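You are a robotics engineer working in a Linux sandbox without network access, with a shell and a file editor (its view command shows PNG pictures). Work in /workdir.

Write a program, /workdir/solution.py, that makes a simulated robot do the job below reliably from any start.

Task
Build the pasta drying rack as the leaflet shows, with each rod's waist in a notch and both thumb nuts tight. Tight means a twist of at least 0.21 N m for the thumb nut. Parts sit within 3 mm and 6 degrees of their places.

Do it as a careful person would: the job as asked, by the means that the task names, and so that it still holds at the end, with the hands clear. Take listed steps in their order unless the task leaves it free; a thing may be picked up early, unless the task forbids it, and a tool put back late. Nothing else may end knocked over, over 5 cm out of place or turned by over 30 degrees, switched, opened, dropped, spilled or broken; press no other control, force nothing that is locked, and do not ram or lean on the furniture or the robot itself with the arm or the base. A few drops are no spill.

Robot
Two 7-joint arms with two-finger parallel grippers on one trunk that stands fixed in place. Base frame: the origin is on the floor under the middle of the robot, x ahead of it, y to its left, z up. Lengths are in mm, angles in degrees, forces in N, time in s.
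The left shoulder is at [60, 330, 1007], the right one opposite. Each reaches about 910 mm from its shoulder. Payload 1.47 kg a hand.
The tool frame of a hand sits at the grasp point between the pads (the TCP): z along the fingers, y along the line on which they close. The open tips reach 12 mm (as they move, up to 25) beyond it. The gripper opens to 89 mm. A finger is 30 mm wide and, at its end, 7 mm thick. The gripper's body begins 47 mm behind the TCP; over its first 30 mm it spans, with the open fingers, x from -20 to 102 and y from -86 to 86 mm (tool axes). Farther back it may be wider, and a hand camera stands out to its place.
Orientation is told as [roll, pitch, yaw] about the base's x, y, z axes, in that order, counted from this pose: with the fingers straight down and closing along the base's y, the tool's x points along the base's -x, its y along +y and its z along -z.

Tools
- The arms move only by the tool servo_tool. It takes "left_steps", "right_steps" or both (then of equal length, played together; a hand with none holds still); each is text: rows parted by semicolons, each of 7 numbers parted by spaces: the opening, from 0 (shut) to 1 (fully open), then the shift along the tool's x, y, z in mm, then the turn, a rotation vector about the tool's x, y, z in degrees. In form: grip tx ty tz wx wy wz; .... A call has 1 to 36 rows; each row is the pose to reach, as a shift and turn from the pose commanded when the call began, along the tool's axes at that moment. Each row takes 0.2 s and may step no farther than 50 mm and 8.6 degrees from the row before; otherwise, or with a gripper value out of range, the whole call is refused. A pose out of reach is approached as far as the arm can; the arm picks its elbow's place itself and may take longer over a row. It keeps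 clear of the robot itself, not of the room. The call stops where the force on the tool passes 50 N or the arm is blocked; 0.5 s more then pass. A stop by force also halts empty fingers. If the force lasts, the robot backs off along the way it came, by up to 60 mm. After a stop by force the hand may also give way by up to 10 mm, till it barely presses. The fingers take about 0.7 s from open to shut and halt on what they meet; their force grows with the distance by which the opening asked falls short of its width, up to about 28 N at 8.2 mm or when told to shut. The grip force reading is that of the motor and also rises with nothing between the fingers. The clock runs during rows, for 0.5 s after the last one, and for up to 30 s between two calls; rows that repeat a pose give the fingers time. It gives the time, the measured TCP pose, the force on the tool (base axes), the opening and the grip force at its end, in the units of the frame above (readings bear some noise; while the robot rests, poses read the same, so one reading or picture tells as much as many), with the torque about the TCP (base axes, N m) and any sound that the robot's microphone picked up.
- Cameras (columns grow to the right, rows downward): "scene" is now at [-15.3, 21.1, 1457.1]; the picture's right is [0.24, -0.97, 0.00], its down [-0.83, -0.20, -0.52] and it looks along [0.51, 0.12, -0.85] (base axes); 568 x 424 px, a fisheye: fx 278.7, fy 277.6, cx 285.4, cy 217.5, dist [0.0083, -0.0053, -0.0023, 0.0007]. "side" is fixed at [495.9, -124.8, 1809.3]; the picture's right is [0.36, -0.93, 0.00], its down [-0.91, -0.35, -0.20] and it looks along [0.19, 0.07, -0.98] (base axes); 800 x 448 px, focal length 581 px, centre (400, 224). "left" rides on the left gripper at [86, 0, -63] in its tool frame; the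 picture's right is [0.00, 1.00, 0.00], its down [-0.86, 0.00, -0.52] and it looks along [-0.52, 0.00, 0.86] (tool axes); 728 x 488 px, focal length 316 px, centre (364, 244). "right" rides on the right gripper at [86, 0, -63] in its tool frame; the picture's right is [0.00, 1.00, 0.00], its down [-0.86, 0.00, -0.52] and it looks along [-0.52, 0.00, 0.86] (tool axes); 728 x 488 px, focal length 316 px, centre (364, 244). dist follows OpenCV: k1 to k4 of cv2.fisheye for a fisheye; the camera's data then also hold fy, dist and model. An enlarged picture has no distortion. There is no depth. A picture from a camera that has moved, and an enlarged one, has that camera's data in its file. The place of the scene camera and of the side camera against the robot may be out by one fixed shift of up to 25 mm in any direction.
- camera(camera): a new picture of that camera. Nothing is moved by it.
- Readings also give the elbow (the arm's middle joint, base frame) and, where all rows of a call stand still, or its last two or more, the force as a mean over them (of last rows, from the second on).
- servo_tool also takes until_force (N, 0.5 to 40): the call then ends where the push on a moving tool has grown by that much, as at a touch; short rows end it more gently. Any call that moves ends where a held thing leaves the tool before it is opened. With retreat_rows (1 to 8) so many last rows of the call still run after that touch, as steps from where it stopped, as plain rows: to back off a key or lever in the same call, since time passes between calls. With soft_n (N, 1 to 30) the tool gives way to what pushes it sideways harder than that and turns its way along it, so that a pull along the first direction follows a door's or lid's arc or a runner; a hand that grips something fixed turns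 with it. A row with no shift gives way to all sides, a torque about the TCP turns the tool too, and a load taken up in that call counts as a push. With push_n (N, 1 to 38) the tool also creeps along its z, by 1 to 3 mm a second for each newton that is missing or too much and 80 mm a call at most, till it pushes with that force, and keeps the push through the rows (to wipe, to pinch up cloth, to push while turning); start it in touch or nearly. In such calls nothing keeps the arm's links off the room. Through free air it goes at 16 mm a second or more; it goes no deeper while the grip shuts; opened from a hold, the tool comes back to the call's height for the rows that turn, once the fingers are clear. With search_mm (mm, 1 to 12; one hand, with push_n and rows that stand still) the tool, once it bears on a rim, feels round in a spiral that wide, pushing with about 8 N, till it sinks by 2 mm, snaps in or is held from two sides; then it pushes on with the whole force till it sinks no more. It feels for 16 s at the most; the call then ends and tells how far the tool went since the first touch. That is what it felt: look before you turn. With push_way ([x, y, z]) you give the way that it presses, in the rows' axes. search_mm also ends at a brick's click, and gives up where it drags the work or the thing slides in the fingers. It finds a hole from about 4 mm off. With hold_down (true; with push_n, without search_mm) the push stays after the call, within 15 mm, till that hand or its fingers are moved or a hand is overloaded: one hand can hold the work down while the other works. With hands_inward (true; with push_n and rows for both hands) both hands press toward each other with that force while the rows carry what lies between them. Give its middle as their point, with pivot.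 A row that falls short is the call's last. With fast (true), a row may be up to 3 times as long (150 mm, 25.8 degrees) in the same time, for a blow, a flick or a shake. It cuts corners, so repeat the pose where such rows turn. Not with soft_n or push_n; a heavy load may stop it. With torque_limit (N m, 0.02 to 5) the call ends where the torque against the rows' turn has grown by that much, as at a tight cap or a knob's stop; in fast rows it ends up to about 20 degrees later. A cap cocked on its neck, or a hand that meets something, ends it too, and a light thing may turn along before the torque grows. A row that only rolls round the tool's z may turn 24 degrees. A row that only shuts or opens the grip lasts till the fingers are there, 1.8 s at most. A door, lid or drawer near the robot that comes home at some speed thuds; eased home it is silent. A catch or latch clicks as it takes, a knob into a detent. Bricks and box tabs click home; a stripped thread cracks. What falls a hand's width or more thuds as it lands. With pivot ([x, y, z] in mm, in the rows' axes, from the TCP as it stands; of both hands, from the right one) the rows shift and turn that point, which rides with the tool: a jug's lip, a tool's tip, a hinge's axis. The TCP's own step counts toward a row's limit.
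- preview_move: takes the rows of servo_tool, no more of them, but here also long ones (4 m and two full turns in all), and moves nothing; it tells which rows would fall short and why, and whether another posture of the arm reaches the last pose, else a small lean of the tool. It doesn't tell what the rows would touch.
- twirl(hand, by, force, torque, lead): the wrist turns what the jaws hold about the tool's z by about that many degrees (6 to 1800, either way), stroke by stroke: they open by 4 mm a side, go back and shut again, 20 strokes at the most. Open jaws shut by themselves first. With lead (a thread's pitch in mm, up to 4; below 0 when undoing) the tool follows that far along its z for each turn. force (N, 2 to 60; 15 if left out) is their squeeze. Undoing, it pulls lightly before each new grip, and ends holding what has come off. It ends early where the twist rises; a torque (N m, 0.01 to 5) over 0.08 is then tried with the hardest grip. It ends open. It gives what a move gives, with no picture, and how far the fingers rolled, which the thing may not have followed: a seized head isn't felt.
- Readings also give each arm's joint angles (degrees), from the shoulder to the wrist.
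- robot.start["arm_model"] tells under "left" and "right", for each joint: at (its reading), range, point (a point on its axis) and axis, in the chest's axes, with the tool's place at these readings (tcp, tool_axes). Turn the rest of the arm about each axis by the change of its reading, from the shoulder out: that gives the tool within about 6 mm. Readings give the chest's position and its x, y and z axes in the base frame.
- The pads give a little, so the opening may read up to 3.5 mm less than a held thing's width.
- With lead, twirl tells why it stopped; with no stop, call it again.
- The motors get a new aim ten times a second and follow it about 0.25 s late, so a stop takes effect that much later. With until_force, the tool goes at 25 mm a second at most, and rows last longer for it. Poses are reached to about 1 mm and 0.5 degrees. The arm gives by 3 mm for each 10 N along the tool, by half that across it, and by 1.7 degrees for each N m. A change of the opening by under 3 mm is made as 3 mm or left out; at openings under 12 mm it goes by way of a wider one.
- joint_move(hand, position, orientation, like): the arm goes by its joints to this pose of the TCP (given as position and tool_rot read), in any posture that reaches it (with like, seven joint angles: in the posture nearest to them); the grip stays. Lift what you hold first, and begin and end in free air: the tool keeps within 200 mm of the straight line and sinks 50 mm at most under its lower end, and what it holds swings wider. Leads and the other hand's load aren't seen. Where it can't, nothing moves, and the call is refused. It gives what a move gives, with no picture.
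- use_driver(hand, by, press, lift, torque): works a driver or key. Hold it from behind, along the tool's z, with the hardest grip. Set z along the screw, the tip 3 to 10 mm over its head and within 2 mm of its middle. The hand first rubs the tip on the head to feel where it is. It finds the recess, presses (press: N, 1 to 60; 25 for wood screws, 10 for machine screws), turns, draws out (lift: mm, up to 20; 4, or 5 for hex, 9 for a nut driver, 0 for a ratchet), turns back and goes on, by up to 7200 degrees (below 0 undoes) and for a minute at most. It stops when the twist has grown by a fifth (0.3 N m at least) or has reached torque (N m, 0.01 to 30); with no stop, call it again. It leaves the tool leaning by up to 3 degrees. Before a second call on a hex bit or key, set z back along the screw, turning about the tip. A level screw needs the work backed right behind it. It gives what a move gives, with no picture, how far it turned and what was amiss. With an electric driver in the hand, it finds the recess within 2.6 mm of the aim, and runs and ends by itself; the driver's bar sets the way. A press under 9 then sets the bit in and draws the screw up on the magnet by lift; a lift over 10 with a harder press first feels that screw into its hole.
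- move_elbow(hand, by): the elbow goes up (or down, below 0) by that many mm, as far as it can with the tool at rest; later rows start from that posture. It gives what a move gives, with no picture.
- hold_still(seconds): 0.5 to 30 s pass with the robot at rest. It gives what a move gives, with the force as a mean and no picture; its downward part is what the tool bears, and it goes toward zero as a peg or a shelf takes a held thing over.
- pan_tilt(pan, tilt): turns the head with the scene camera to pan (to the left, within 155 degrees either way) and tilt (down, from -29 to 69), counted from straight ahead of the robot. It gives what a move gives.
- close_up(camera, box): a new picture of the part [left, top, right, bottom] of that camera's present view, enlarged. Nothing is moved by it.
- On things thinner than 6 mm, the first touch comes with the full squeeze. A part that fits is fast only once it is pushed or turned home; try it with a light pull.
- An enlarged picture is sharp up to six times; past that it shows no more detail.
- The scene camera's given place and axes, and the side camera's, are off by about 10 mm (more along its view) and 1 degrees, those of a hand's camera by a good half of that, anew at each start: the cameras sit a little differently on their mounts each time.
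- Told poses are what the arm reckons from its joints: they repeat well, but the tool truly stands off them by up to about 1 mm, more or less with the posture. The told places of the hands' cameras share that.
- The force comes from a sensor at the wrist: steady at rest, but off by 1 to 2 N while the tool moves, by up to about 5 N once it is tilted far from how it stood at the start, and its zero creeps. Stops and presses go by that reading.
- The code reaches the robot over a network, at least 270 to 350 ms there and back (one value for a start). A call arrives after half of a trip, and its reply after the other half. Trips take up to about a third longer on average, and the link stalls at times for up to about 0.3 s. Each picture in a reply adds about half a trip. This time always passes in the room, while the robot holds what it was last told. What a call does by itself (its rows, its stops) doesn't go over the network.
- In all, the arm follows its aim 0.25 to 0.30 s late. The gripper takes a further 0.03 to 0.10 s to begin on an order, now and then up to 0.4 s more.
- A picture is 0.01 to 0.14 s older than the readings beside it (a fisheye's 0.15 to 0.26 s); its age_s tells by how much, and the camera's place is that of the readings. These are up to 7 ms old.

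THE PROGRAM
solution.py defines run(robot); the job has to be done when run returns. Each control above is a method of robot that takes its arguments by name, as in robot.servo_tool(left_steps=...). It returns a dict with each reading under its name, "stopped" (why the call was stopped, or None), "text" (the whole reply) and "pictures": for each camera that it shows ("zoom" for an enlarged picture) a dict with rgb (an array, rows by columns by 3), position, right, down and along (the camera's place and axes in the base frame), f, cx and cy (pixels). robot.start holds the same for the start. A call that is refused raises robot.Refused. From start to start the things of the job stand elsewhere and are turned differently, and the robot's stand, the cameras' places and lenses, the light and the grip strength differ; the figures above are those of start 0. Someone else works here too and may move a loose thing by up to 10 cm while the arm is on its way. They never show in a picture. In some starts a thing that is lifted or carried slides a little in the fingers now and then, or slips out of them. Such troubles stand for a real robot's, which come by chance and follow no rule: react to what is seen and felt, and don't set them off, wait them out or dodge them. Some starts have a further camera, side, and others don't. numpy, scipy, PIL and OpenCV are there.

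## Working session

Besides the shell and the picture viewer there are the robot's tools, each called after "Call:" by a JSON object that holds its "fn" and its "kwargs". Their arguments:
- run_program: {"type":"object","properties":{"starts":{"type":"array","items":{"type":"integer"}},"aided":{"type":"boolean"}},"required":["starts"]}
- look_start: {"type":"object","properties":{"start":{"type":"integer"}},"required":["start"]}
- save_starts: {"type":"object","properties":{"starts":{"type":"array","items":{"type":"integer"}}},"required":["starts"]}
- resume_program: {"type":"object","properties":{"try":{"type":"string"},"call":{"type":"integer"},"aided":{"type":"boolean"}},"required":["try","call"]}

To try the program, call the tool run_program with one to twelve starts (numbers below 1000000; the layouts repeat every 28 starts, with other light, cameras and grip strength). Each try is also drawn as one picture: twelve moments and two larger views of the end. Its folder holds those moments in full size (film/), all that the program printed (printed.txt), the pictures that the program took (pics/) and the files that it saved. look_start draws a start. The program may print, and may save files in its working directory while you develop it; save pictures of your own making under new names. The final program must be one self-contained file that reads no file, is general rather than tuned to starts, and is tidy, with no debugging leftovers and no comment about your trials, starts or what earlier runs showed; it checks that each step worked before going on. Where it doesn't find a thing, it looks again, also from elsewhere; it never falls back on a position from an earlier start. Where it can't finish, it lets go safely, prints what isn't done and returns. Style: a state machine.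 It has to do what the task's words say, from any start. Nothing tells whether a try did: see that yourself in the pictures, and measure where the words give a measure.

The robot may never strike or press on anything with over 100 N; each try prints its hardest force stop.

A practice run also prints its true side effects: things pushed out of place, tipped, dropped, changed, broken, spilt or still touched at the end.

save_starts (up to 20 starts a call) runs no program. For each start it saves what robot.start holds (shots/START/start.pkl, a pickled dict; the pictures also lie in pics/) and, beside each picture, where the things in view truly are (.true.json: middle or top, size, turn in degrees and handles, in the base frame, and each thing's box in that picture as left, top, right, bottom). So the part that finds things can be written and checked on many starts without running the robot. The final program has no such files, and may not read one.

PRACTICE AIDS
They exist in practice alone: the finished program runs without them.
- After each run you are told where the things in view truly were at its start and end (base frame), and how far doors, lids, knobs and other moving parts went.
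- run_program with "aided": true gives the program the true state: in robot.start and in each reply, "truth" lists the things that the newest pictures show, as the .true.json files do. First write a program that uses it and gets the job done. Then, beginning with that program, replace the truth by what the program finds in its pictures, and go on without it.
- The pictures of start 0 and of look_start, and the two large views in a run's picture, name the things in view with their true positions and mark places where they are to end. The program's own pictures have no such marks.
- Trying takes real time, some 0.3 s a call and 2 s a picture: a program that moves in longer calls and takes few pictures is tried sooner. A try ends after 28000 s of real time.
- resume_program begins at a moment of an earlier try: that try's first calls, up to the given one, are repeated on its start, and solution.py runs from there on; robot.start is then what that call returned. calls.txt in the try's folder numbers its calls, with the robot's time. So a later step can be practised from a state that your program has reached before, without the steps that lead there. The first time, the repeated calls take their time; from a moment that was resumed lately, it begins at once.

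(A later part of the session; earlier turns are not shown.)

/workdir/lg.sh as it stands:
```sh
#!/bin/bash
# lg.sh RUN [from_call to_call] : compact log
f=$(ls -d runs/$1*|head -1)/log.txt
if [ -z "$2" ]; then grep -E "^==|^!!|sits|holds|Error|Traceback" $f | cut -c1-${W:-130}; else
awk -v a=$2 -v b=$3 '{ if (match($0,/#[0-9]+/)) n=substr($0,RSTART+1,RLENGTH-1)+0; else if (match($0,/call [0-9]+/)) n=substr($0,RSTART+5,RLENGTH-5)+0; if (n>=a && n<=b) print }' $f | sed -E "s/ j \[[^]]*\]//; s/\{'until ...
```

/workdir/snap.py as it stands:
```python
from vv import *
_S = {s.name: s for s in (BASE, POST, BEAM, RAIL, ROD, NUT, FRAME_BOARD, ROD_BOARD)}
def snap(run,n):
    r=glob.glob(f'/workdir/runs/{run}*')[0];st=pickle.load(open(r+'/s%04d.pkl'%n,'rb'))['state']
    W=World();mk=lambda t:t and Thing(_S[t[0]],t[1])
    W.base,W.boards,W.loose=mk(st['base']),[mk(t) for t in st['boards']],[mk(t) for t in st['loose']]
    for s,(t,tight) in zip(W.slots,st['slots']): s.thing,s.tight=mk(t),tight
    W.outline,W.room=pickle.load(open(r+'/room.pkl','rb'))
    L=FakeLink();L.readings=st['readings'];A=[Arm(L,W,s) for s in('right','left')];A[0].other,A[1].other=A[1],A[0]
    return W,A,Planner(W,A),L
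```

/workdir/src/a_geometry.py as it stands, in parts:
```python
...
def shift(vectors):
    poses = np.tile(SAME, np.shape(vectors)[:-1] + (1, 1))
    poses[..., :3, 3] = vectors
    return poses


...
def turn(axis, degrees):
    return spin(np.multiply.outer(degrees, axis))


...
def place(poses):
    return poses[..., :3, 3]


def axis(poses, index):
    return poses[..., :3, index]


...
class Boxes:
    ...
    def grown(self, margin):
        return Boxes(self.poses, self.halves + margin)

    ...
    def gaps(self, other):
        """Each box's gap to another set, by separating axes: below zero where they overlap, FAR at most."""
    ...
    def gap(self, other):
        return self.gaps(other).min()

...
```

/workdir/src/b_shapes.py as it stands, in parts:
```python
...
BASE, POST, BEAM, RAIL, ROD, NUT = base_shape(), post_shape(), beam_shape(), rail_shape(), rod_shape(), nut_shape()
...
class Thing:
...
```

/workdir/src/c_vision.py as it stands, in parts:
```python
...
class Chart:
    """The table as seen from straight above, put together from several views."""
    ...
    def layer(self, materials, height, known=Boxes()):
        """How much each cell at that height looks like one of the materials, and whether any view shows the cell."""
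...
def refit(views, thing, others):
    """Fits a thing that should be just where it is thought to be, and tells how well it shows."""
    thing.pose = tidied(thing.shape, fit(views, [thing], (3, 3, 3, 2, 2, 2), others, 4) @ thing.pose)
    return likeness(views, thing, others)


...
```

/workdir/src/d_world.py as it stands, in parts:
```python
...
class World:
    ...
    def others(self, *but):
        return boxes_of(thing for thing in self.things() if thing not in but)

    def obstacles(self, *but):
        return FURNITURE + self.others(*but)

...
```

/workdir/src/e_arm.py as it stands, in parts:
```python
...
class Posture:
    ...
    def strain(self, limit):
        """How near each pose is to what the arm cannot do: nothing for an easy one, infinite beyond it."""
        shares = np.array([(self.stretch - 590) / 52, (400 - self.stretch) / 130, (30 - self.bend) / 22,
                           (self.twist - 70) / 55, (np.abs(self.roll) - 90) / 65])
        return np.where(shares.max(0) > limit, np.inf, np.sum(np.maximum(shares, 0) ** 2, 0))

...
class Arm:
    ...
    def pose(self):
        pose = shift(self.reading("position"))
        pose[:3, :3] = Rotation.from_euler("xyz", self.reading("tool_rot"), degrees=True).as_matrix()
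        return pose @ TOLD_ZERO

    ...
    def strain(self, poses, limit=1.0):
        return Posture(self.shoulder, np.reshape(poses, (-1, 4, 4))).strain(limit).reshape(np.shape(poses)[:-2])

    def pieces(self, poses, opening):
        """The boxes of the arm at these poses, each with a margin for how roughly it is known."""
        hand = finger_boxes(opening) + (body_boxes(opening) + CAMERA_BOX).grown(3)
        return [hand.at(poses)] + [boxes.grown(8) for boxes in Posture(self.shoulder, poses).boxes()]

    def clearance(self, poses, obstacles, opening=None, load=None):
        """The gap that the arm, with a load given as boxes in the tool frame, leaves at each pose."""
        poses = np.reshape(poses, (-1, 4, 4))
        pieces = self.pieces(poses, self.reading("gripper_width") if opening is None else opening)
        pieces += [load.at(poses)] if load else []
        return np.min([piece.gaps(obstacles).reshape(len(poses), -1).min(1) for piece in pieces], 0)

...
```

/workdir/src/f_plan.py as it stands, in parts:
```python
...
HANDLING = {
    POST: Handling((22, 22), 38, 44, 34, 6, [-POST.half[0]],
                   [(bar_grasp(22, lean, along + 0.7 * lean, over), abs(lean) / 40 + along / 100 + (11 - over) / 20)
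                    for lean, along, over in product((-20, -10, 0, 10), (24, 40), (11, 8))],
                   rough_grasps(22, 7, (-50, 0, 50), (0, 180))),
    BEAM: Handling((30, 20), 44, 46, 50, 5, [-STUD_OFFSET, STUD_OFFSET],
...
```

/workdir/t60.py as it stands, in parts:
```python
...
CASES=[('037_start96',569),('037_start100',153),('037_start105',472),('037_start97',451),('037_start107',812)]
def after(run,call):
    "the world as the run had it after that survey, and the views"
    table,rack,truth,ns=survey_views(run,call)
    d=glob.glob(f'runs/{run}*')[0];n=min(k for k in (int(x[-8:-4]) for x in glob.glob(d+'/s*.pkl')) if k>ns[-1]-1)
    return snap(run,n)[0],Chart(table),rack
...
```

View /workdir/v/o.png

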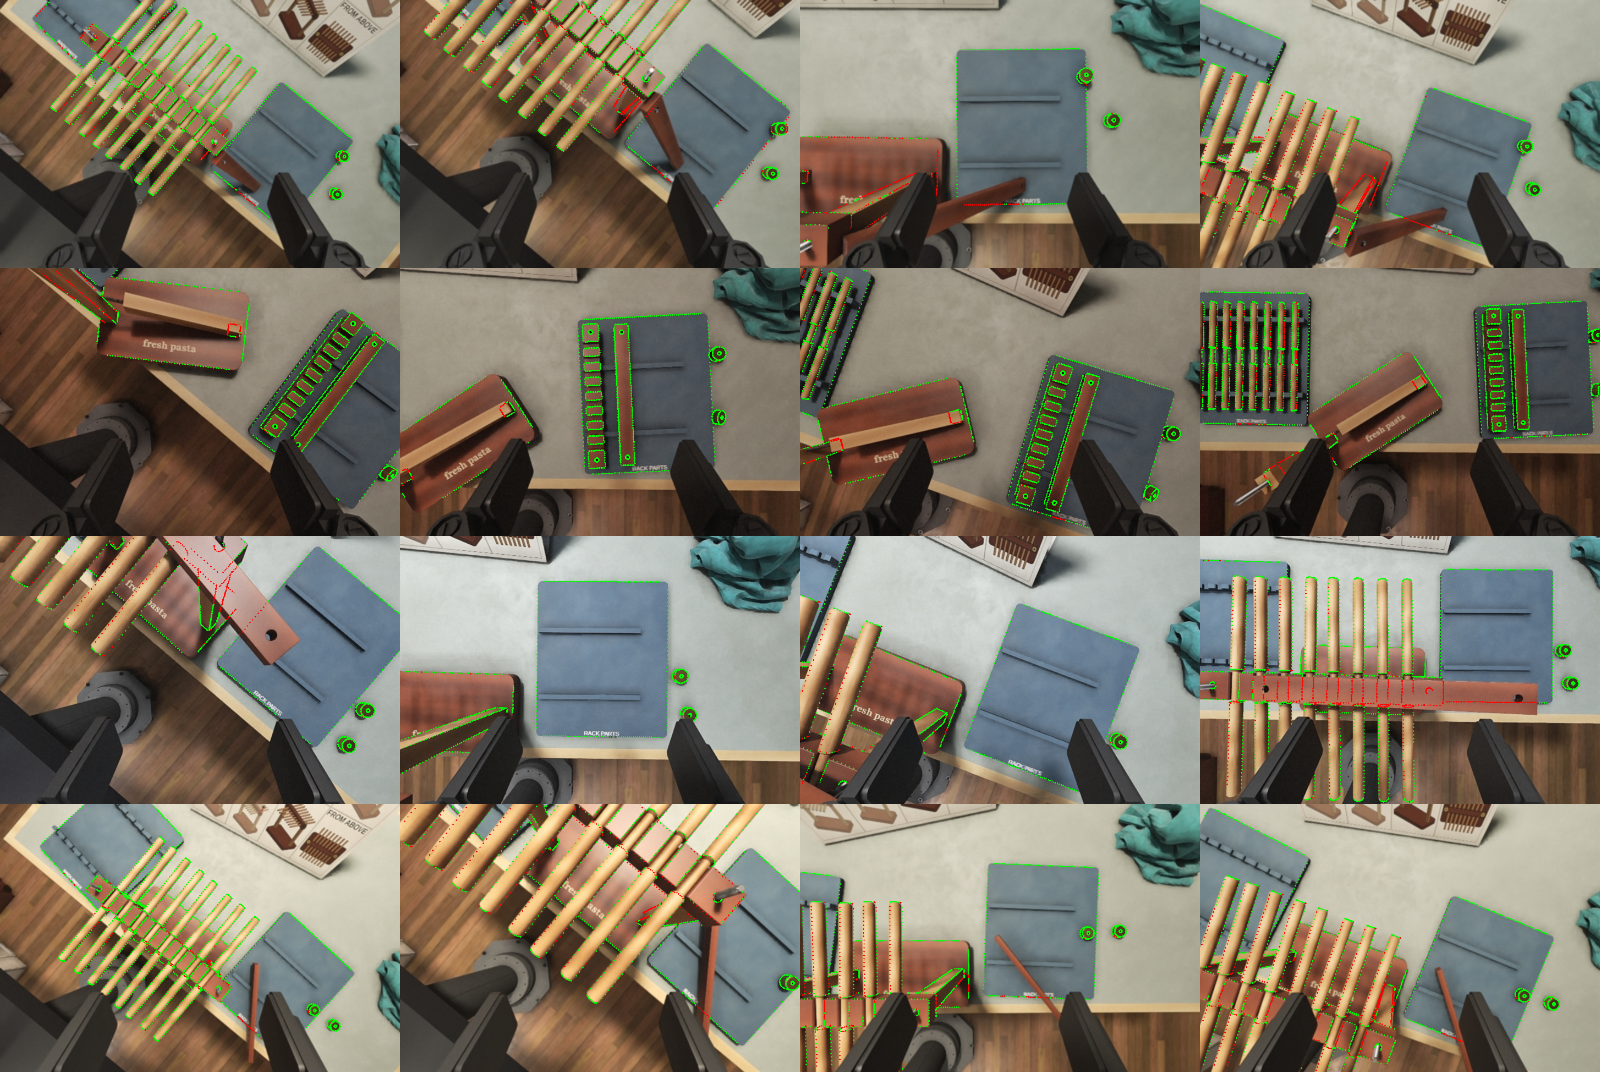

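```bash
cd /workdir && W=175 ./lg.sh 037_start100 90 153 | grep -v "picture" | grep -vE "^ (rod|nut|beam|rail|frame|rod board)" | cut -c1-200 | tail -32
```

```text
 #124 servo l n7 [557.9,-141.8,1137.0] [0.1,30.9,179.9] F [0.4,0.5,0.4] w 88.8 t233 
 #128 servo l n4 [441.5,-142.8,1109.8] [0.2,30.9,179.9] F [0.6,0.0,0.0] w 88.8 t237 
 rack [('base',[-0.3,-1.0,-0.8]),('post',[-0.7,3.9,-0.9])] like [] base [ 600.8 -143.6 754.4] 87.9 tips [array([605.7,-16.3,991.2])]
 sits left post False [0.4 5.9 0.4] 3.3
 read_seat left post no 1
 base [ 600.8 -143.6 754.4] x[ 0.037 0.999 -0. ] z[-0. 0. 1.] like 0.78
 post [605.5 -19.8 849.3] x[0.002 0.057 0.998] z[-0.036 -0.998 0.057] like 0.77
 post [ 599.5 -172.5 796.1] x[0.035 0.982 0.188] z[ 0.009 -0.188 0.982] like 0.90
== choose call 130 real 585 
== pick call 130 real 595 right post -> [ 760. -200. 751.] x[-0.5 -0.866 0. ] z[0. 0. 1.] g37
 #132 servo l n19 [419.0,540.9,1061.3] [0.0,15.2,-160.1] F [0.0,0.3,-0.1] w 88.8 t274 
 #133 move_ r n1 [420.0,-539.4,1060.1] [0.1,15.0,159.8] F [0.5,-0.2,0.5] w 88.4 t275 
 #135 servo r n20 [593.1,-127.4,944.8] [-7.8,-63.0,96.4] F [0.9,-0.8,0.3] w 88.4 t280 
 #136 servo r n2 [601.4,-106.8,939.2] [-0.4,-66.7,88.5] F [0.8,-0.3,0.2] w 88.4 t282 
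 #137 servo r n2 [601.4,-107.0,939.2] [-0.4,-66.7,88.5] F [0.7,-0.3,0.2] w 38.0 t283 
 #138 servo r n2 [602.1,-106.9,938.8] [-0.4,-66.7,88.5] F [0.6,-0.3,0.4] w 38.0 t285 
 relocate post [0.1 0.9 0.1] [605.5 -18.9 849.4] x[0.004 0.057 0.998] z[-0.056 -0.997 0.057] like 0.65
 #141 servo r n3 [602.4,-64.5,920.9] [0.9,-66.8,85.9] F [0.9,-0.6,0.1] w 38.0 t288 
 relocate post [ 0. -0.2 -0. ] [605.5 -19.1 849.4] x[0.004 0.057 0.998] z[-0.055 -0.997 0.057] like 0.71
 #144 servo r n2 [602.7,-61.0,919.6] [0.0,-66.8,86.8] F [0.5,-0.6,0.2] w 38.0 t291 
 #145 servo r n2 [603.7,-62.3,919.4] [0.0,-66.8,86.7] F [0.8,-0.2,0.2] w 38.0 t293 
 #146 servo r n2 [603.7,-60.9,919.5] [0.0,-66.8,86.8] F [0.6,-0.5,0.0] w 38.0 t294 
 #147 servo r n7 uf4 [604.7,-38.0,908.8] [0.1,-66.8,86.7] F [0.5,-0.5,0.4] w 38.0 t296 
 #148 servo r n2 [604.9,-38.4,909.0] [0.0,-66.8,86.8] F [0.5,-0.4,0.5] w 22.1 t298 
 #149 servo r n5 [604.2,-37.9,942.6] [0.2,-67.1,86.7] F [0.7,-1.1,-7.7] w 22.1 t300 
== set_down call 149 real 663 
 #151 servo r n21 [520.8,-142.9,1000.6] [-42.6,-6.0,164.5] F [0.8,-0.8,0.4] w 0.0 t306 stopped in row 18 (right hand): the held thing left the tool; the commanded pose is now 
!! SETBACK the post slipped out of the fingers
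== recover call 151 real 677 
 #152 servo r n2 [521.0,-143.1,1001.1] [-42.5,-6.0,164.6] F [0.3,-0.2,0.2] w 5.9 t308 
 #153 servo r n7 [512.9,-190.5,1051.7] [-42.5,-6.0,164.5] F [0.6,0.0,0.1] w 5.9 t310 
== survey call 153 real 682 
```

```bash
cd /workdir && W=150 ./lg.sh 037_start105 470 760 | grep -E "^==|^!!|rail|rack |read_seat" | cut -c1-150 | head -50
```

```text
== insert call 470 real 1270 
!! DROP rail row 21 of 25 [ 601. -92. 1016.]
!! SETBACK the rail slipped (test)
== recover call 472 real 1280 
== survey call 472 real 1280 
 rack [('base',[-0.0,0.2,-0.5]),('post',[-0.5,0.5,-0.7]),('post',[1.3,-0.1,-0.7]),('beam',[0.1,0.4,-0.7])] like [] base [600.5 -90.8 754.9] 89.12 tips
 read_seat rod 1 seated 0
 read_seat rod 2 seated 0
 read_seat rod 3 seated 0
 read_seat rod 4 seated 0
 read_seat rod 5 seated 0
 read_seat rod 6 seated 0
 read_seat rod 7 seated 0
 read_seat rod 8 seated 0
 read_seat rail no 0
 read_seat rail no 2
 rack [('base',[0.1,-0.5,0.3]),('post',[0.4,-0.6,0.3]),('post',[-0.7,-0.2,0.3]),('beam',[0.2,-0.5,0.3])] like [] base [600.5 -91.4 755.8] 88.72 tips [
 read_seat rod 1 seated 0
 read_seat rod 2 seated 0
 read_seat rod 3 seated 0
 read_seat rod 4 seated 0
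 read_seat rod 5 seated 0
 read_seat rod 6 seated 0
 read_seat rod 7 seated 0
 read_seat rod 8 seated 0
 read_seat rail no 0
 read_seat rail no 2
!! UNMATCHED clamp rail [ 600. -161. 992.] {'size': [266.0,26.0,12.0],'yaw': 89.0,'tilt': 6} nearest 999
!! UNMATCHED clamp rail [ 588. -163. 978.] {'size': [266.0,26.0,12.0],'yaw': 80.0,'tilt': 0} nearest 999
== choose call 543 real 1460 
== inspect call 543 real 1460 
 rack [('base',[-0.0,-0.0,-0.3]),('post',[-0.1,0.1,-0.3]),('post',[0.7,-0.3,-0.3]),('beam',[-0.0,-0.0,-0.3])] like [0.63] base [600.5 -91.5 755.5] 88.
== choose call 551 real 1494 
== draw_part call 551 real 1494 
!! SETBACK there is no part in view and in reach for the rail
== recover call 551 real 1494 
== survey call 551 real 1494 
 rack [('base',[0.3,0.2,-0.7]),('post',[-0.3,0.3,-0.8]),('post',[-0.1,0.8,-0.8]),('beam',[0.3,0.3,-0.8])] like [] base [600.5 -90.8 755.1] 89.04 tips 
 read_seat rod 1 seated 0
 read_seat rod 2 seated 0
 read_seat rod 3 seated 0
 read_seat rod 4 seated 0
 read_seat rod 5 seated 0
 read_seat rod 6 seated 0
 read_seat rod 7 seated 0
 read_seat rod 8 seated 0
 read_seat rail no 0
 rail [ 588.1 -162.8 978.9] x[ 0.168 0.986 -0. ] z[0. 0. 1.] like 0.92
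== choose call 581 real 1559 
== inspect call 581 real 1559 
```

```bash
cd /workdir && W=150 ./lg.sh 037_start105 581 900 | grep -E "^==|^!!" | cut -c1-120 | head -30; W=170 ./lg.sh 037_start105 500 525 | grep servo | cut -c1-110; cat > t62.py <<'E'
from t60 import *
W,ch,rack=after('037_start105',472)
for i,v in enumerate(ch.views+rack):
    a=Thing(RAIL,shift((600,-161,992))@turn(Z,89)@turn(Y,6));b=Thing(RAIL,shift((588,-163,978))@turn(Z,80))
    print(i,place(v.pose).round(),round(refit([v],a,W.others()),2),round(refit([v],b,W.others()),2))
E
python3 t62.py
```

```text
== choose call 581 real 1559 
== inspect call 581 real 1559 
!! SETBACK the left arm finds no place to look from
== recover call 581 real 1559 
== survey call 581 real 1559 
== choose call 612 real 1638 
== inspect call 612 real 1638 
== choose call 620 real 1666 
== sight call 620 real 1666 
== pick call 636 real 1692 right rail -> rail g6
== insert call 650 real 1717 
== release call 659 real 1741 
== choose call 663 real 1752 
== examine call 663 real 1752 
== choose call 672 real 1768 
== examine call 672 real 1768 
== choose call 680 real 1781 
== sight call 680 real 1781 
== pick call 688 real 1794 right nut -> right nut g0
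== insert call 701 real 1818 
!! DROP nut row 0 of 14 [ 597. -515. 830.]
!! SETBACK the nut slipped (test)
== recover call 703 real 1822 
== survey call 703 real 1822 
== choose call 735 real 1887 
== examine call 735 real 1887 
== choose call 746 real 1912 
== examine call 746 real 1912 
== choose call 754 real 1923 
== sight call 754 real 1923 
 #503 servo l n4 [442.7,-88.2,1121.9] [0.3,31.0,-179.9] F [0.1,0.8,0.5] w 88.8 t771 
 #507 servo l n14 [660.6,364.3,1004.7] [0.3,31.2,-160.0] F [0.2,0.4,0.4] w 88.8 t795 
 #511 servo l n10 [661.0,163.4,1004.7] [0.3,30.9,160.3] F [0.0,0.2,0.5] w 88.8 t800 
 #515 servo l n6 [487.1,85.4,1004.2] [-0.2,30.9,140.3] F [0.3,0.9,0.4] w 88.8 t805 
 #519 servo l n14 [420.4,540.5,1060.5] [-0.1,15.1,-160.2] F [0.0,0.5,0.5] w 88.8 t811 
 #521 servo r n9 [661.0,-682.3,1007.3] [0.0,30.8,160.2] F [-1.4,0.1,-0.6] w 88.8 t814 
 #525 servo r n8 [524.4,-455.0,1007.3] [0.3,31.2,150.1] F [-1.4,-0.3,-0.7] w 88.8 t818 
0 [ 619. -620. 1100.] 0.0 0.0
1 [ 680. -400. 1099.] 0.0 0.0
2 [ 620. -180. 1159.] 0.93 0.27
3 [ 620.  300. 1101.] 0.0 0.0
4 [ 680.   61. 1160.] 0.92 0.91
5 [ 699.  380. 1100.] 0.0 0.0
6 [ 701.  150. 1100.] 0.0 0.0
7 [ 521.   59. 1099.] 0.0 0.0
8 [ 700. -700. 1100.] 0.0 0.0
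9 [ 560. -479. 1100.] 0.0 0.0
10 [ 721. -290. 1100.] 0.0 0.0
11 [ 521. -260. 1100.] 0.01 0.45
12 [ 602.  -95. 1243.] 0.53 0.94
13 [ 526.   -5. 1216.] 0.34 0.98
```

```bash
cd /workdir && cat > t63.py <<'E'
from t60 import *
from scipy import ndimage
ims=[]
for run,call in (CASES[0],CASES[3]):
    W,ch,rack=after(run,call);t0=time.time()
    hs=np.arange(752,1000,8.);known=W.others().grown(2)
    vol=np.array([ch.layer(['dark'],h,known)[0] for h in hs])*W.outline
    print(time.time()-t0)
    for th in (.6,.8):
        lab,n=ndimage.label(vol>th,np.ones((3,3,3)));cnt=np.bincount(lab.ravel())[1:]
        for k in np.argsort(-cnt)[:4]:
            idx=np.argwhere(lab==k+1);P=Chart.POINTS[idx[:,1],idx[:,2]]+np.outer(hs[idx[:,0]],Z)
            u,s,vt=np.linalg.svd(P-P.mean(0),full_matrices=False)
            print(run,th,cnt[k],P.mean(0).round(),vt[0].round(2),(s/np.sqrt(len(P))).round())
    ims.append(np.vstack([vol.max(0)[::-1,::-1],cv2.resize(vol.max(1)[::-1,::-1],None,fx=1,fy=4)]))
cv2.imwrite('v/o.png',(np.hstack(ims)*255).astype(np.uint8))
E
python3 t63.py
```

```text
15.402724027633667
037_start96 0.6 22369 [ 586. -316.  871.] [-0.12 -0.09 -0.99] [65. 35. 30.]
037_start96 0.6 9537 [ 916. -246.  857.] [-0.53 -0.1   0.84] [71. 18.  6.]
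037_start96 0.6 8252 [ 919. -327.  878.] [-0.55  0.12  0.82] [64. 22.  9.]
037_start96 0.6 7681 [ 895. -128.  871.] [ 0.56 -0.2  -0.81] [77. 54.  6.]
037_start96 0.8 14728 [ 581. -325.  881.] [0.13 0.29 0.95] [62. 33. 17.]
037_start96 0.8 8003 [ 914. -246.  862.] [-0.53 -0.12  0.84] [73. 17.  6.]
037_start96 0.8 6102 [ 919. -326.  881.] [-0.56  0.12  0.82] [63. 23.  8.]
037_start96 0.8 4984 [903. -13. 852.] [-0.57  0.2   0.8 ] [77. 13.  5.]
16.773314237594604
037_start97 0.6 7895 [ 917. -245.  871.] [-0.55 -0.13  0.82] [66. 17.  6.]
037_start97 0.6 6967 [892. -53. 838.] [-0.52 -0.32  0.79] [81. 48.  6.]
037_start97 0.6 6069 [ 913. -160.  839.] [-0.48 -0.34  0.8 ] [81. 14.  5.]
037_start97 0.6 3926 [ 920. -318.  907.] [-0.6   0.07  0.79] [52. 19.  6.]
037_start97 0.8 7551 [ 917. -245.  871.] [-0.55 -0.13  0.82] [66. 17.  6.]
037_start97 0.8 3880 [ 917. -158.  832.] [-0.48 -0.35  0.8 ] [84. 13.  5.]
037_start97 0.8 3372 [919. -52. 800.] [-0.43 -0.6   0.67] [56. 12.  6.]
037_start97 0.8 3108 [ 920. -318.  909.] [-0.61  0.07  0.79] [52. 19.  6.]
```

View /workdir/v/o.png

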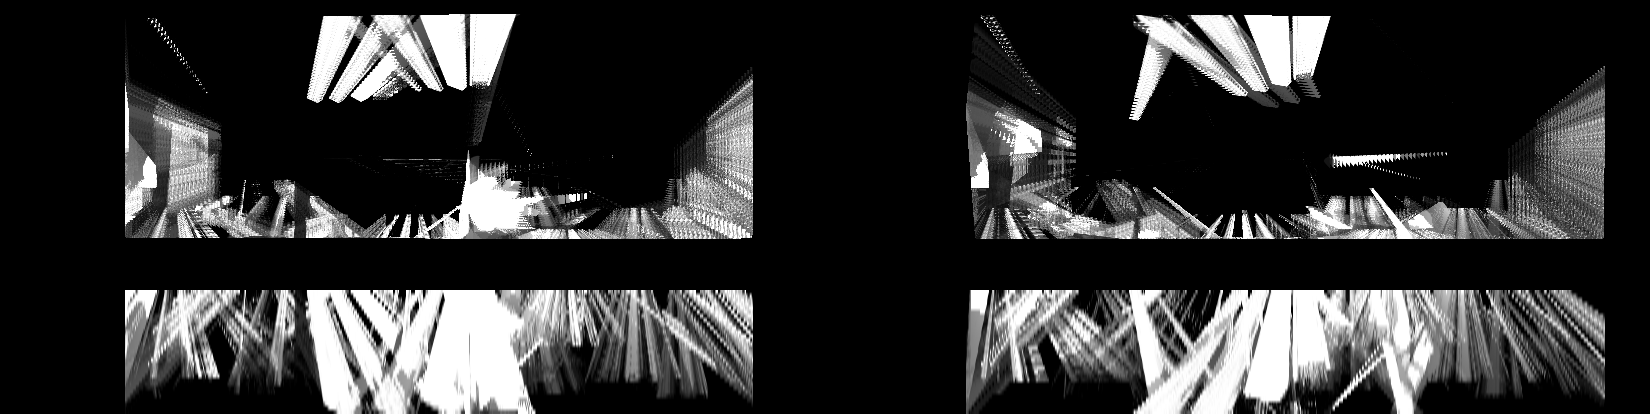

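```bash
cd /workdir && cat t55.py | head -20; python3 t55.py 2>&1 | cut -c1-140 | tail -32
```

```text
# where slipped parts were let go and where they were found
import re,glob,numpy as np
for f in sorted(glob.glob('runs/03[1-9]_*/log.txt')+glob.glob('runs/0[4-9]*/log.txt')):
    L=open(f).read().split('\n')
    for i,l in enumerate(L):
        m=re.match(r'!! SETBACK the (\w+) slipped',l)
        if not m: continue
        pk=next(x for x in L[i::-1] if x.startswith('== pick'));st=next(x for x in L[i::-1] if x.startswith('== '))
        mv=next(x for x in L[i::-1] if ' servo ' in x);pos=re.search(r'\[[-\d., ]+\]',mv).group(0)
        nxt=[];seen=False
        for x in L[i:]:
            if x.startswith('== choose'):break
            if x.strip().startswith('base ['): nxt=[];base=x.split()[1:5]
            if x.strip().startswith(m.group(1)+' ['): nxt.append([float(v) for v in re.findall(r'-?[\d.]+',x)[:6]])
        print(f[5:16],st.split()[1],' '.join(pk.split()[6:11])[:26],pos,'->',[(round(a[0]),round(a[1]),round(a[2])) for a in nxt if m.group(1)!='rod' or abs(a[2]-768.5)>3 or abs(a[0]-700)>40])
037_start10 insert left rod -> rod 8 [586.9, 211.7, 969.0] -> [(658, 287, 772)]
037_start10 set_down right nut -> [602.4 23.6 [621.1, -438.2, 864.5] -> [(646, -432, 763)]
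037_start10 set_down right nut -> [ 640. [640.1, -429.7, 859.0] -> [(646, -435, 759)]
037_start10 set_down right nut -> [ 640. [625.2, -249.8, 860.1] -> [(750, -545, 750), (656, -165, 748)]
037_start10 insert right post -> left post [658.9, -226.0, 930.5] -> [(676, -366, 772), (624, -292, 772)]
037_start10 pick right post -> right post [652.9, -598.4, 800.2] -> [(635, -615, 751)]
037_start10 insert left rod -> rod 3 [610.5, 178.3, 910.9] -> []
037_start10 insert left rod -> rod 8 [556.0, 43.3, 1030.1] -> [(592, 126, 746)]
037_start10 set_down right nut -> [660. 160. [545.6, -338.2, 1232.1] -> [(807, 268, 969)]
037_start10 insert right beam -> beam g6 [601.2, -283.5, 1038.6] -> [(650, -446, 777)]
037_start10 insert right nut -> left nut [602.8, -366.0, 1027.8] -> [(781, 405, 993)]
037_start10 insert right rail -> rail g3 [601.1, -69.0, 1032.5] -> []
037_start10 insert right nut -> right nut [597.4, -486.5, 872.2] -> [(594, -570, 750), (672, -557, 749)]
037_start10 insert right post -> left post [664.6, -228.0, 930.4] -> [(693, -406, 772), (659, -98, 780)]
037_start10 insert left rod -> rod 4 [600.0, 131.4, 940.6] -> []
037_start10 insert left rod -> rod 6 [568.3, 103.3, 1005.1] -> [(622, 172, 767)]
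037_start10 insert right post -> left post [568.8, -299.5, 1013.4] -> [(689, -527, 771), (627, -303, 779)]
037_start10 insert right rod -> rod 1 [619.7, 14.8, 914.6] -> []
037_start10 insert right rod -> rod 6 [563.6, -4.3, 1005.4] -> [(635, 44, 767)]
037_start10 pick right rail -> rail g3 [726.3, -471.6, 820.1] -> [(710, -479, 766)]
037_start10 insert right rail -> rail g6 [600.2, -469.2, 1039.8] -> [(597, -512, 770)]
037_start96 insert right rod -> rod 3 [548.9, -115.7, 1032.6] -> [(570, 39, 746)]
037_start96 insert left rod -> rod 3 [551.0, 0.1, 1036.9] -> [(588, 30, 745)]
037_start96 insert right rail -> rail g3 [600.3, -241.4, 1039.5] -> []
037_start97 insert right rail -> rail g3 [601.7, -474.2, 1039.5] -> []
037_start98 insert left rod -> rod 7 [547.1, -139.8, 1007.5] -> [(585, -3, 748)]
037_start98 insert right rail -> rail g3 [657.5, -470.9, 929.6] -> [(655, -474, 765)]
037_start98 insert right nut -> right nut [613.9, -477.8, 966.7] -> [(554, -624, 760), (730, -545, 764)]
037_start98 insert right nut -> right nut [590.1, -468.8, 963.8] -> [(576, -533, 762), (729, -545, 764)]
037_start99 insert right post -> left post [683.1, -341.9, 929.9] -> [(700, -457, 772), (658, -431, 778)]
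037_start99 insert right rod -> rod 1 [550.3, -120.4, 1034.2] -> [(842, -228, 746)]
037_start99 insert right rod -> rod 3 [551.7, -146.6, 1032.3] -> [(842, -228, 746), (801, -118, 746)]
```

```bash
cd /workdir && python3 t55.py 2>&1 | grep -v "^037" | cut -c1-140
```

```text
031_start29 pick left rod -> rod 4 [662.7, 197.2, 819.1] -> []
031_start29 pick left rod -> rod 5 [664.7, 228.1, 818.5] -> []
031_start29 insert left rod -> rod 5 [563.8, -8.3, 1054.6] -> [(632, 74, 747)]
031_start37 pick left rod -> rod 5 [665.8, 277.9, 820.6] -> []
031_start40 pick right rod -> rod 2 [631.3, 109.6, 818.7] -> []
031_start40 insert right rail -> rail g3 [568.3, -113.9, 1070.3] -> []
032_start34 pick right rod -> rod 3 [642.0, 79.3, 819.1] -> []
032_start40 insert left rod -> rod 6 [639.5, 207.1, 948.9] -> [(704, 270, 758)]
032_start40 insert right nut -> left nut [635.5, -353.9, 1057.2] -> [(691, -606, 747)]
032_start41 insert right rod -> rod 1 [610.9, 104.7, 904.8] -> [(679, 43, 773)]
032_start42 pick right rod -> rod 4 [656.3, 119.7, 820.5] -> []
032_start43 insert right rod -> rod 6 [579.8, 189.9, 962.0] -> [(634, 184, 767)]
034_start41 insert left rod -> rod 8 [627.5, 76.1, 965.9] -> [(676, 83, 774)]
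036_start56 insert left rod -> rod 4 [661.7, 263.8, 907.0] -> []
036_start59 insert left rod -> rod 6 [558.2, -6.9, 1074.1] -> []
036_start63 insert right post -> left post [702.1, -535.8, 931.5] -> [(683, -549, 771), (682, -499, 771)]
036_start66 pick right nut -> left nut [636.7, -604.5, 800.8] -> [(657, -576, 746)]
```

```bash
cd /workdir && W=150 ./lg.sh 037_start101 | grep -A22 "DROP nut" | cut -c1-120 | head -50 | tail -42; grep -E "^     (nut|base) " runs/037_start101/log.txt | tail -6
```

```text
!! DROP nut row 8 of 14 [ 608. -341. 1020.]
!! SETBACK the nut slipped (test)
== recover call 605 real 1527 
== survey call 607 real 1531 
    sits rail True [ 0.4 -0.2 -0.1] 0.3
== choose call 640 real 1589 
== examine call 640 real 1589 
== choose call 651 real 1614 
== examine call 651 real 1614 
== choose call 659 real 1629 
== pick call 659 real 1631 right nut -> [ 640. -600.  750.] x[1. 0. 0.] z[0. 0. 1.] g107
== set_down call 672 real 1658 
== examine call 680 real 1675 
== choose call 688 real 1686 
== sight call 688 real 1687 
== pick call 697 real 1703 right nut -> right nut g0
== insert call 711 real 1730 
!! DROP nut row 1 of 13 [ 630. -514.  861.]
!! SETBACK the nut slipped (test)
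== recover call 713 real 1734 
== survey call 713 real 1734 
    sits rail True [-0.1  0.1 -0.1] 0.1
== choose call 745 real 1792 
== examine call 745 real 1792 
== choose call 755 real 1818 
== examine call 755 real 1818 
== choose call 763 real 1832 
== pick call 763 real 1841 right nut -> [ 640.  -540.   766.8] x[-0.    -0.174 -0.985] z[ 0.     0.985 -0.174] g29
== set_down call 779 real 1880 
== examine call 788 real 1911 
== choose call 796 real 1923 
== pick call 796 real 1928 right nut -> [ 620.  -440.   764.5] x[ 0.641  0.641 -0.423] z[0.299 0.299 0.906] g57
== set_down call 808 real 1951 
== examine call 817 real 1979 
== choose call 825 real 1991 
== sight call 825 real 1991 
== pick call 840 real 2021 right nut -> right nut g0
== insert call 852 real 2045 
== tighten call 862 real 2076 
    sits right nut True [ 0.6 -0.3  3.4] 3.0
     base [ 606.1 -155.3  753.2] x[-0.004  1.    -0.001] z[0.    0.001 1.   ] like 0.65
     nut [ 589.5 -302.2  753.8] x[0. 0. 1.] z[ 0.03  1.   -0.  ] like 0.78
     base [ 606.4 -155.   752.8] x[-0.005  1.    -0.001] z[0.    0.001 1.   ] like 0.66
     nut [ 589.7 -302.5  754.9] x[0. 0. 1.] z[ 0.043  0.999 -0.   ] like 0.76
     base [ 606.2 -155.5  753.6] x[-0.003  1.    -0.001] z[0.    0.001 1.   ] like 0.63
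     nut [ 589.8 -302.4  753.9] x[0. 0. 1.] z[ 0.044  0.999 -0.   ] like 0.78
```

```bash
cd /workdir && W=150 ./lg.sh 037_start101 | tail -22 | cut -c1-140; ls runs/037_start101/s*.pkl | tail -3; cat t57.py | head -20
```

```text
    holds right nut True like 0.88
== choose call 867 real 2151 
== draw_part call 867 real 2152 
!! SETBACK there is no part in view and in reach for the left nut
== recover call 867 real 2152 
== survey call 867 real 2152 
== choose call 900 real 2224 
== examine call 900 real 2224 
!! SETBACK the right arm finds no way
== recover call 910 real 2257 
== survey call 910 real 2257 
== choose call 941 real 2304 
== examine call 941 real 2304 
== choose call 951 real 2330 
== draw_part call 951 real 2331 
!! SETBACK there is no part in view and in reach for the left nut
== recover call 951 real 2331 
== survey call 952 real 2335 
== choose call 983 real 2383 
== examine call 983 real 2383 
!! SETBACK the right arm finds no way
== recover call 992 real 2412 
runs/037_start101/s0952.pkl
runs/037_start101/s0983.pkl
runs/037_start101/s0992.pkl
from snap import *
W,A,P,L=snap('036_start66',671)
def chain_(W,P):
    out=[]
    for it in range(6):
        t0=time.time();m=P.fill(W.open_slots())
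        if not m: return out+['STUCK %.0fs'%(time.time()-t0)]
        gi=np.argmin(np.abs(m.handling.grasps - m.grasp).sum((1, 2)))
        if m.slot: return out+[m.arm.side[0]+' fit']
        out.append('[%s g%d->%s up%.1f %.0fs]'%(m.arm.side[0],gi,place(m.pose).round(),m.pose[2,2],time.time()-t0))
        p=m.pose
        if m.thing.shape is NUT and p[2,2]>.5:p=shift(place(p)-(0,0,2.5*(p[2,2]<.99)))
        if m.thing.shape is NUT and -.5<p[2,2]<-.1:p=shift((0,0,-.8))@p@turn(Y,-10)
        m.thing.pose=tidied(m.thing.shape,p)
    return out+['LOOP']
if __name__=='__main__': print(*chain_(W,P))
```

```bash
cd /workdir && cat > t64.py <<'E'
from snap import *
W,A,P,L=snap('037_start101',951)
t=W.loose[0];print(pp(t.pose),[pp(b.pose) for b in W.boards],pp(W.base.pose))
h=HANDLING[NUT];ob=W.obstacles(t);arm=A[0]
tools=(t.pose@NUT.symmetries@h.grasps[:,None]);ok=(tools[...,2,2]<-.3)&np.isfinite(arm.strain(tools))
T=tools[ok];room=arm.clearance(T,ob,39)
for k in np.argsort(-room)[:6]:
    p=arm.pieces(T[k][None],39);print(np.argwhere(ok)[k],room[k].round(1),axis(T[k],2).round(2),axis(T[k],1).round(2),p[0].gaps(ob).round(),[q.gap(ob).round() for q in p[1:]])
E
python3 t64.py
```

```text
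[ 589.7 -302.8  754. ] x[0. 0. 1.] z[ 0.036  0.999 -0.   ] ['[ 725.6 -445.2  746. ] x[ 1.    -0.005 -0.   ] z[0. 0. 1.]', '[707.1 184.2 746. ] x[ 0.991  0.135 -0.   ] z[0. 0. 1.]'] [ 606.4 -155.   752.8] x[-0.005  1.    -0.001] z[0.    0.001 1.   ]
[37 23] -2.0 [ 0.26  0.25 -0.93] [-0.97  0.03 -0.26] [-2. -2. 15. 10. 26. 12. 29. 18. 14. 29. 29.] [np.float64(-2.0), np.float64(26.0), np.float64(40.0)]
[150  11] -2.5 [ 0.26  0.25 -0.93] [ 0.97 -0.03  0.26] [-2. -2. 10. 15. 12. 26. 29. 18. 40. 29. -3.] [np.float64(-2.0), np.float64(26.0), np.float64(40.0)]
[173  12] -2.8 [ 0.03  0.87 -0.5 ] [ 1.   -0.04  0.  ] [-3. -1. 11. 11. 14.  8. 17. 17.  9. 40. 18.] [np.float64(40.0), np.float64(40.0), np.float64(40.0)]
[171  12] -3.8 [ 0.03  0.87 -0.5 ] [ 1.   -0.04  0.  ] [-4. -2.  9.  6.  9.  8. 13. 12.  4. 40. 19.] [np.float64(40.0), np.float64(40.0), np.float64(40.0)]
[148  11] -4.4 [ 0.26  0.25 -0.93] [ 0.97 -0.03  0.26] [-3. -2.  7. 10. 11. 20. 24. 13. 40. 24. -3.] [np.float64(-4.0), np.float64(27.0), np.float64(40.0)]
[35 23] -4.4 [ 0.26  0.25 -0.93] [-0.97  0.03 -0.26] [-2. -3. 10.  7. 20. 11. 24. 13. 13. 24. 29.] [np.float64(-4.0), np.float64(27.0), np.float64(40.0)]
```

```bash
cd /workdir && cat >> t64.py <<'E'
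print()
for gi in range(1,193):
  for si in range(24):
    T=tools[gi,si]
    if abs(T[0,2])<.1 and .4<T[1,2]<.8 and T[2,2]<0 and (gi-1)%8 in(4,5):
        p=arm.pieces(T[None],39);print(gi,si,axis(T,2).round(2),axis(T,0).round(1),'strain',arm.strain(T).round(1),p[0].gaps(ob).round(),[q.gap(ob).round() for q in p[1:]])
E
python3 t64.py | tail -12 | sed 's/np.float64//g'
```

```text
[171  12] -3.8 [ 0.03  0.87 -0.5 ] [ 1.   -0.04  0.  ] [-4. -2.  9.  6.  9.  8. 13. 12.  4. 40. 19.] [(40.0), (40.0), (40.0)]
[148  11] -4.4 [ 0.26  0.25 -0.93] [ 0.97 -0.03  0.26] [-3. -2.  7. 10. 11. 20. 24. 13. 40. 24. -3.] [(-4.0), (27.0), (40.0)]
[35 23] -4.4 [ 0.26  0.25 -0.93] [-0.97  0.03 -0.26] [-2. -3. 10.  7. 20. 11. 24. 13. 13. 24. 29.] [(-4.0), (27.0), (40.0)]

21 0 [ 0.03  0.71 -0.71] [-0.  -0.7 -0.7] strain 0.0 [-19.  -7.  -4.   8.   6.   6.  16.  25.  40.  40. -37.] [(40.0), (40.0), (40.0)]
22 0 [ 0.03  0.71 -0.71] [-0.  -0.7 -0.7] strain 0.0 [ -5.  -7.  10.   8.  15.  23.  33.  40.  40.  40. -20.] [(40.0), (40.0), (40.0)]
29 0 [ 0.02  0.5  -0.87] [-0.  -0.9 -0.5] strain 0.0 [-14.  -2.   3.   9.  10.  18.  33.  40.  29.  40.  -2.] [(40.0), (40.0), (40.0)]
30 0 [ 0.02  0.5  -0.87] [-0.  -0.9 -0.5] strain 0.0 [ -9. -10.   6.   5.  15.  28.  25.  24.   8.  40.  10.] [(40.0), (40.0), (40.0)]
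157 12 [ 0.02  0.5  -0.87] [0.  0.9 0.5] strain 0.3 [-10.  -9.   5.   6.  28.  15.  25.  24.  40.  40. -23.] [(40.0), (40.0), (40.0)]
158 12 [ 0.02  0.5  -0.87] [0.  0.9 0.5] strain 0.3 [ -2. -14.   9.   3.  18.  10.  33.  40.  40.  40. -23.] [(40.0), (40.0), (40.0)]
165 12 [ 0.03  0.71 -0.71] [0.  0.7 0.7] strain 0.5 [ -7.  -5.   8.  10.  23.  15.  33.  40.  37.  40. -17.] [(40.0), (40.0), (40.0)]
166 12 [ 0.03  0.71 -0.71] [0.  0.7 0.7] strain 0.6 [ -7. -19.   8.  -4.   6.   6.  16.  25.  20.  40.  -0.] [(40.0), (40.0), (40.0)]
```

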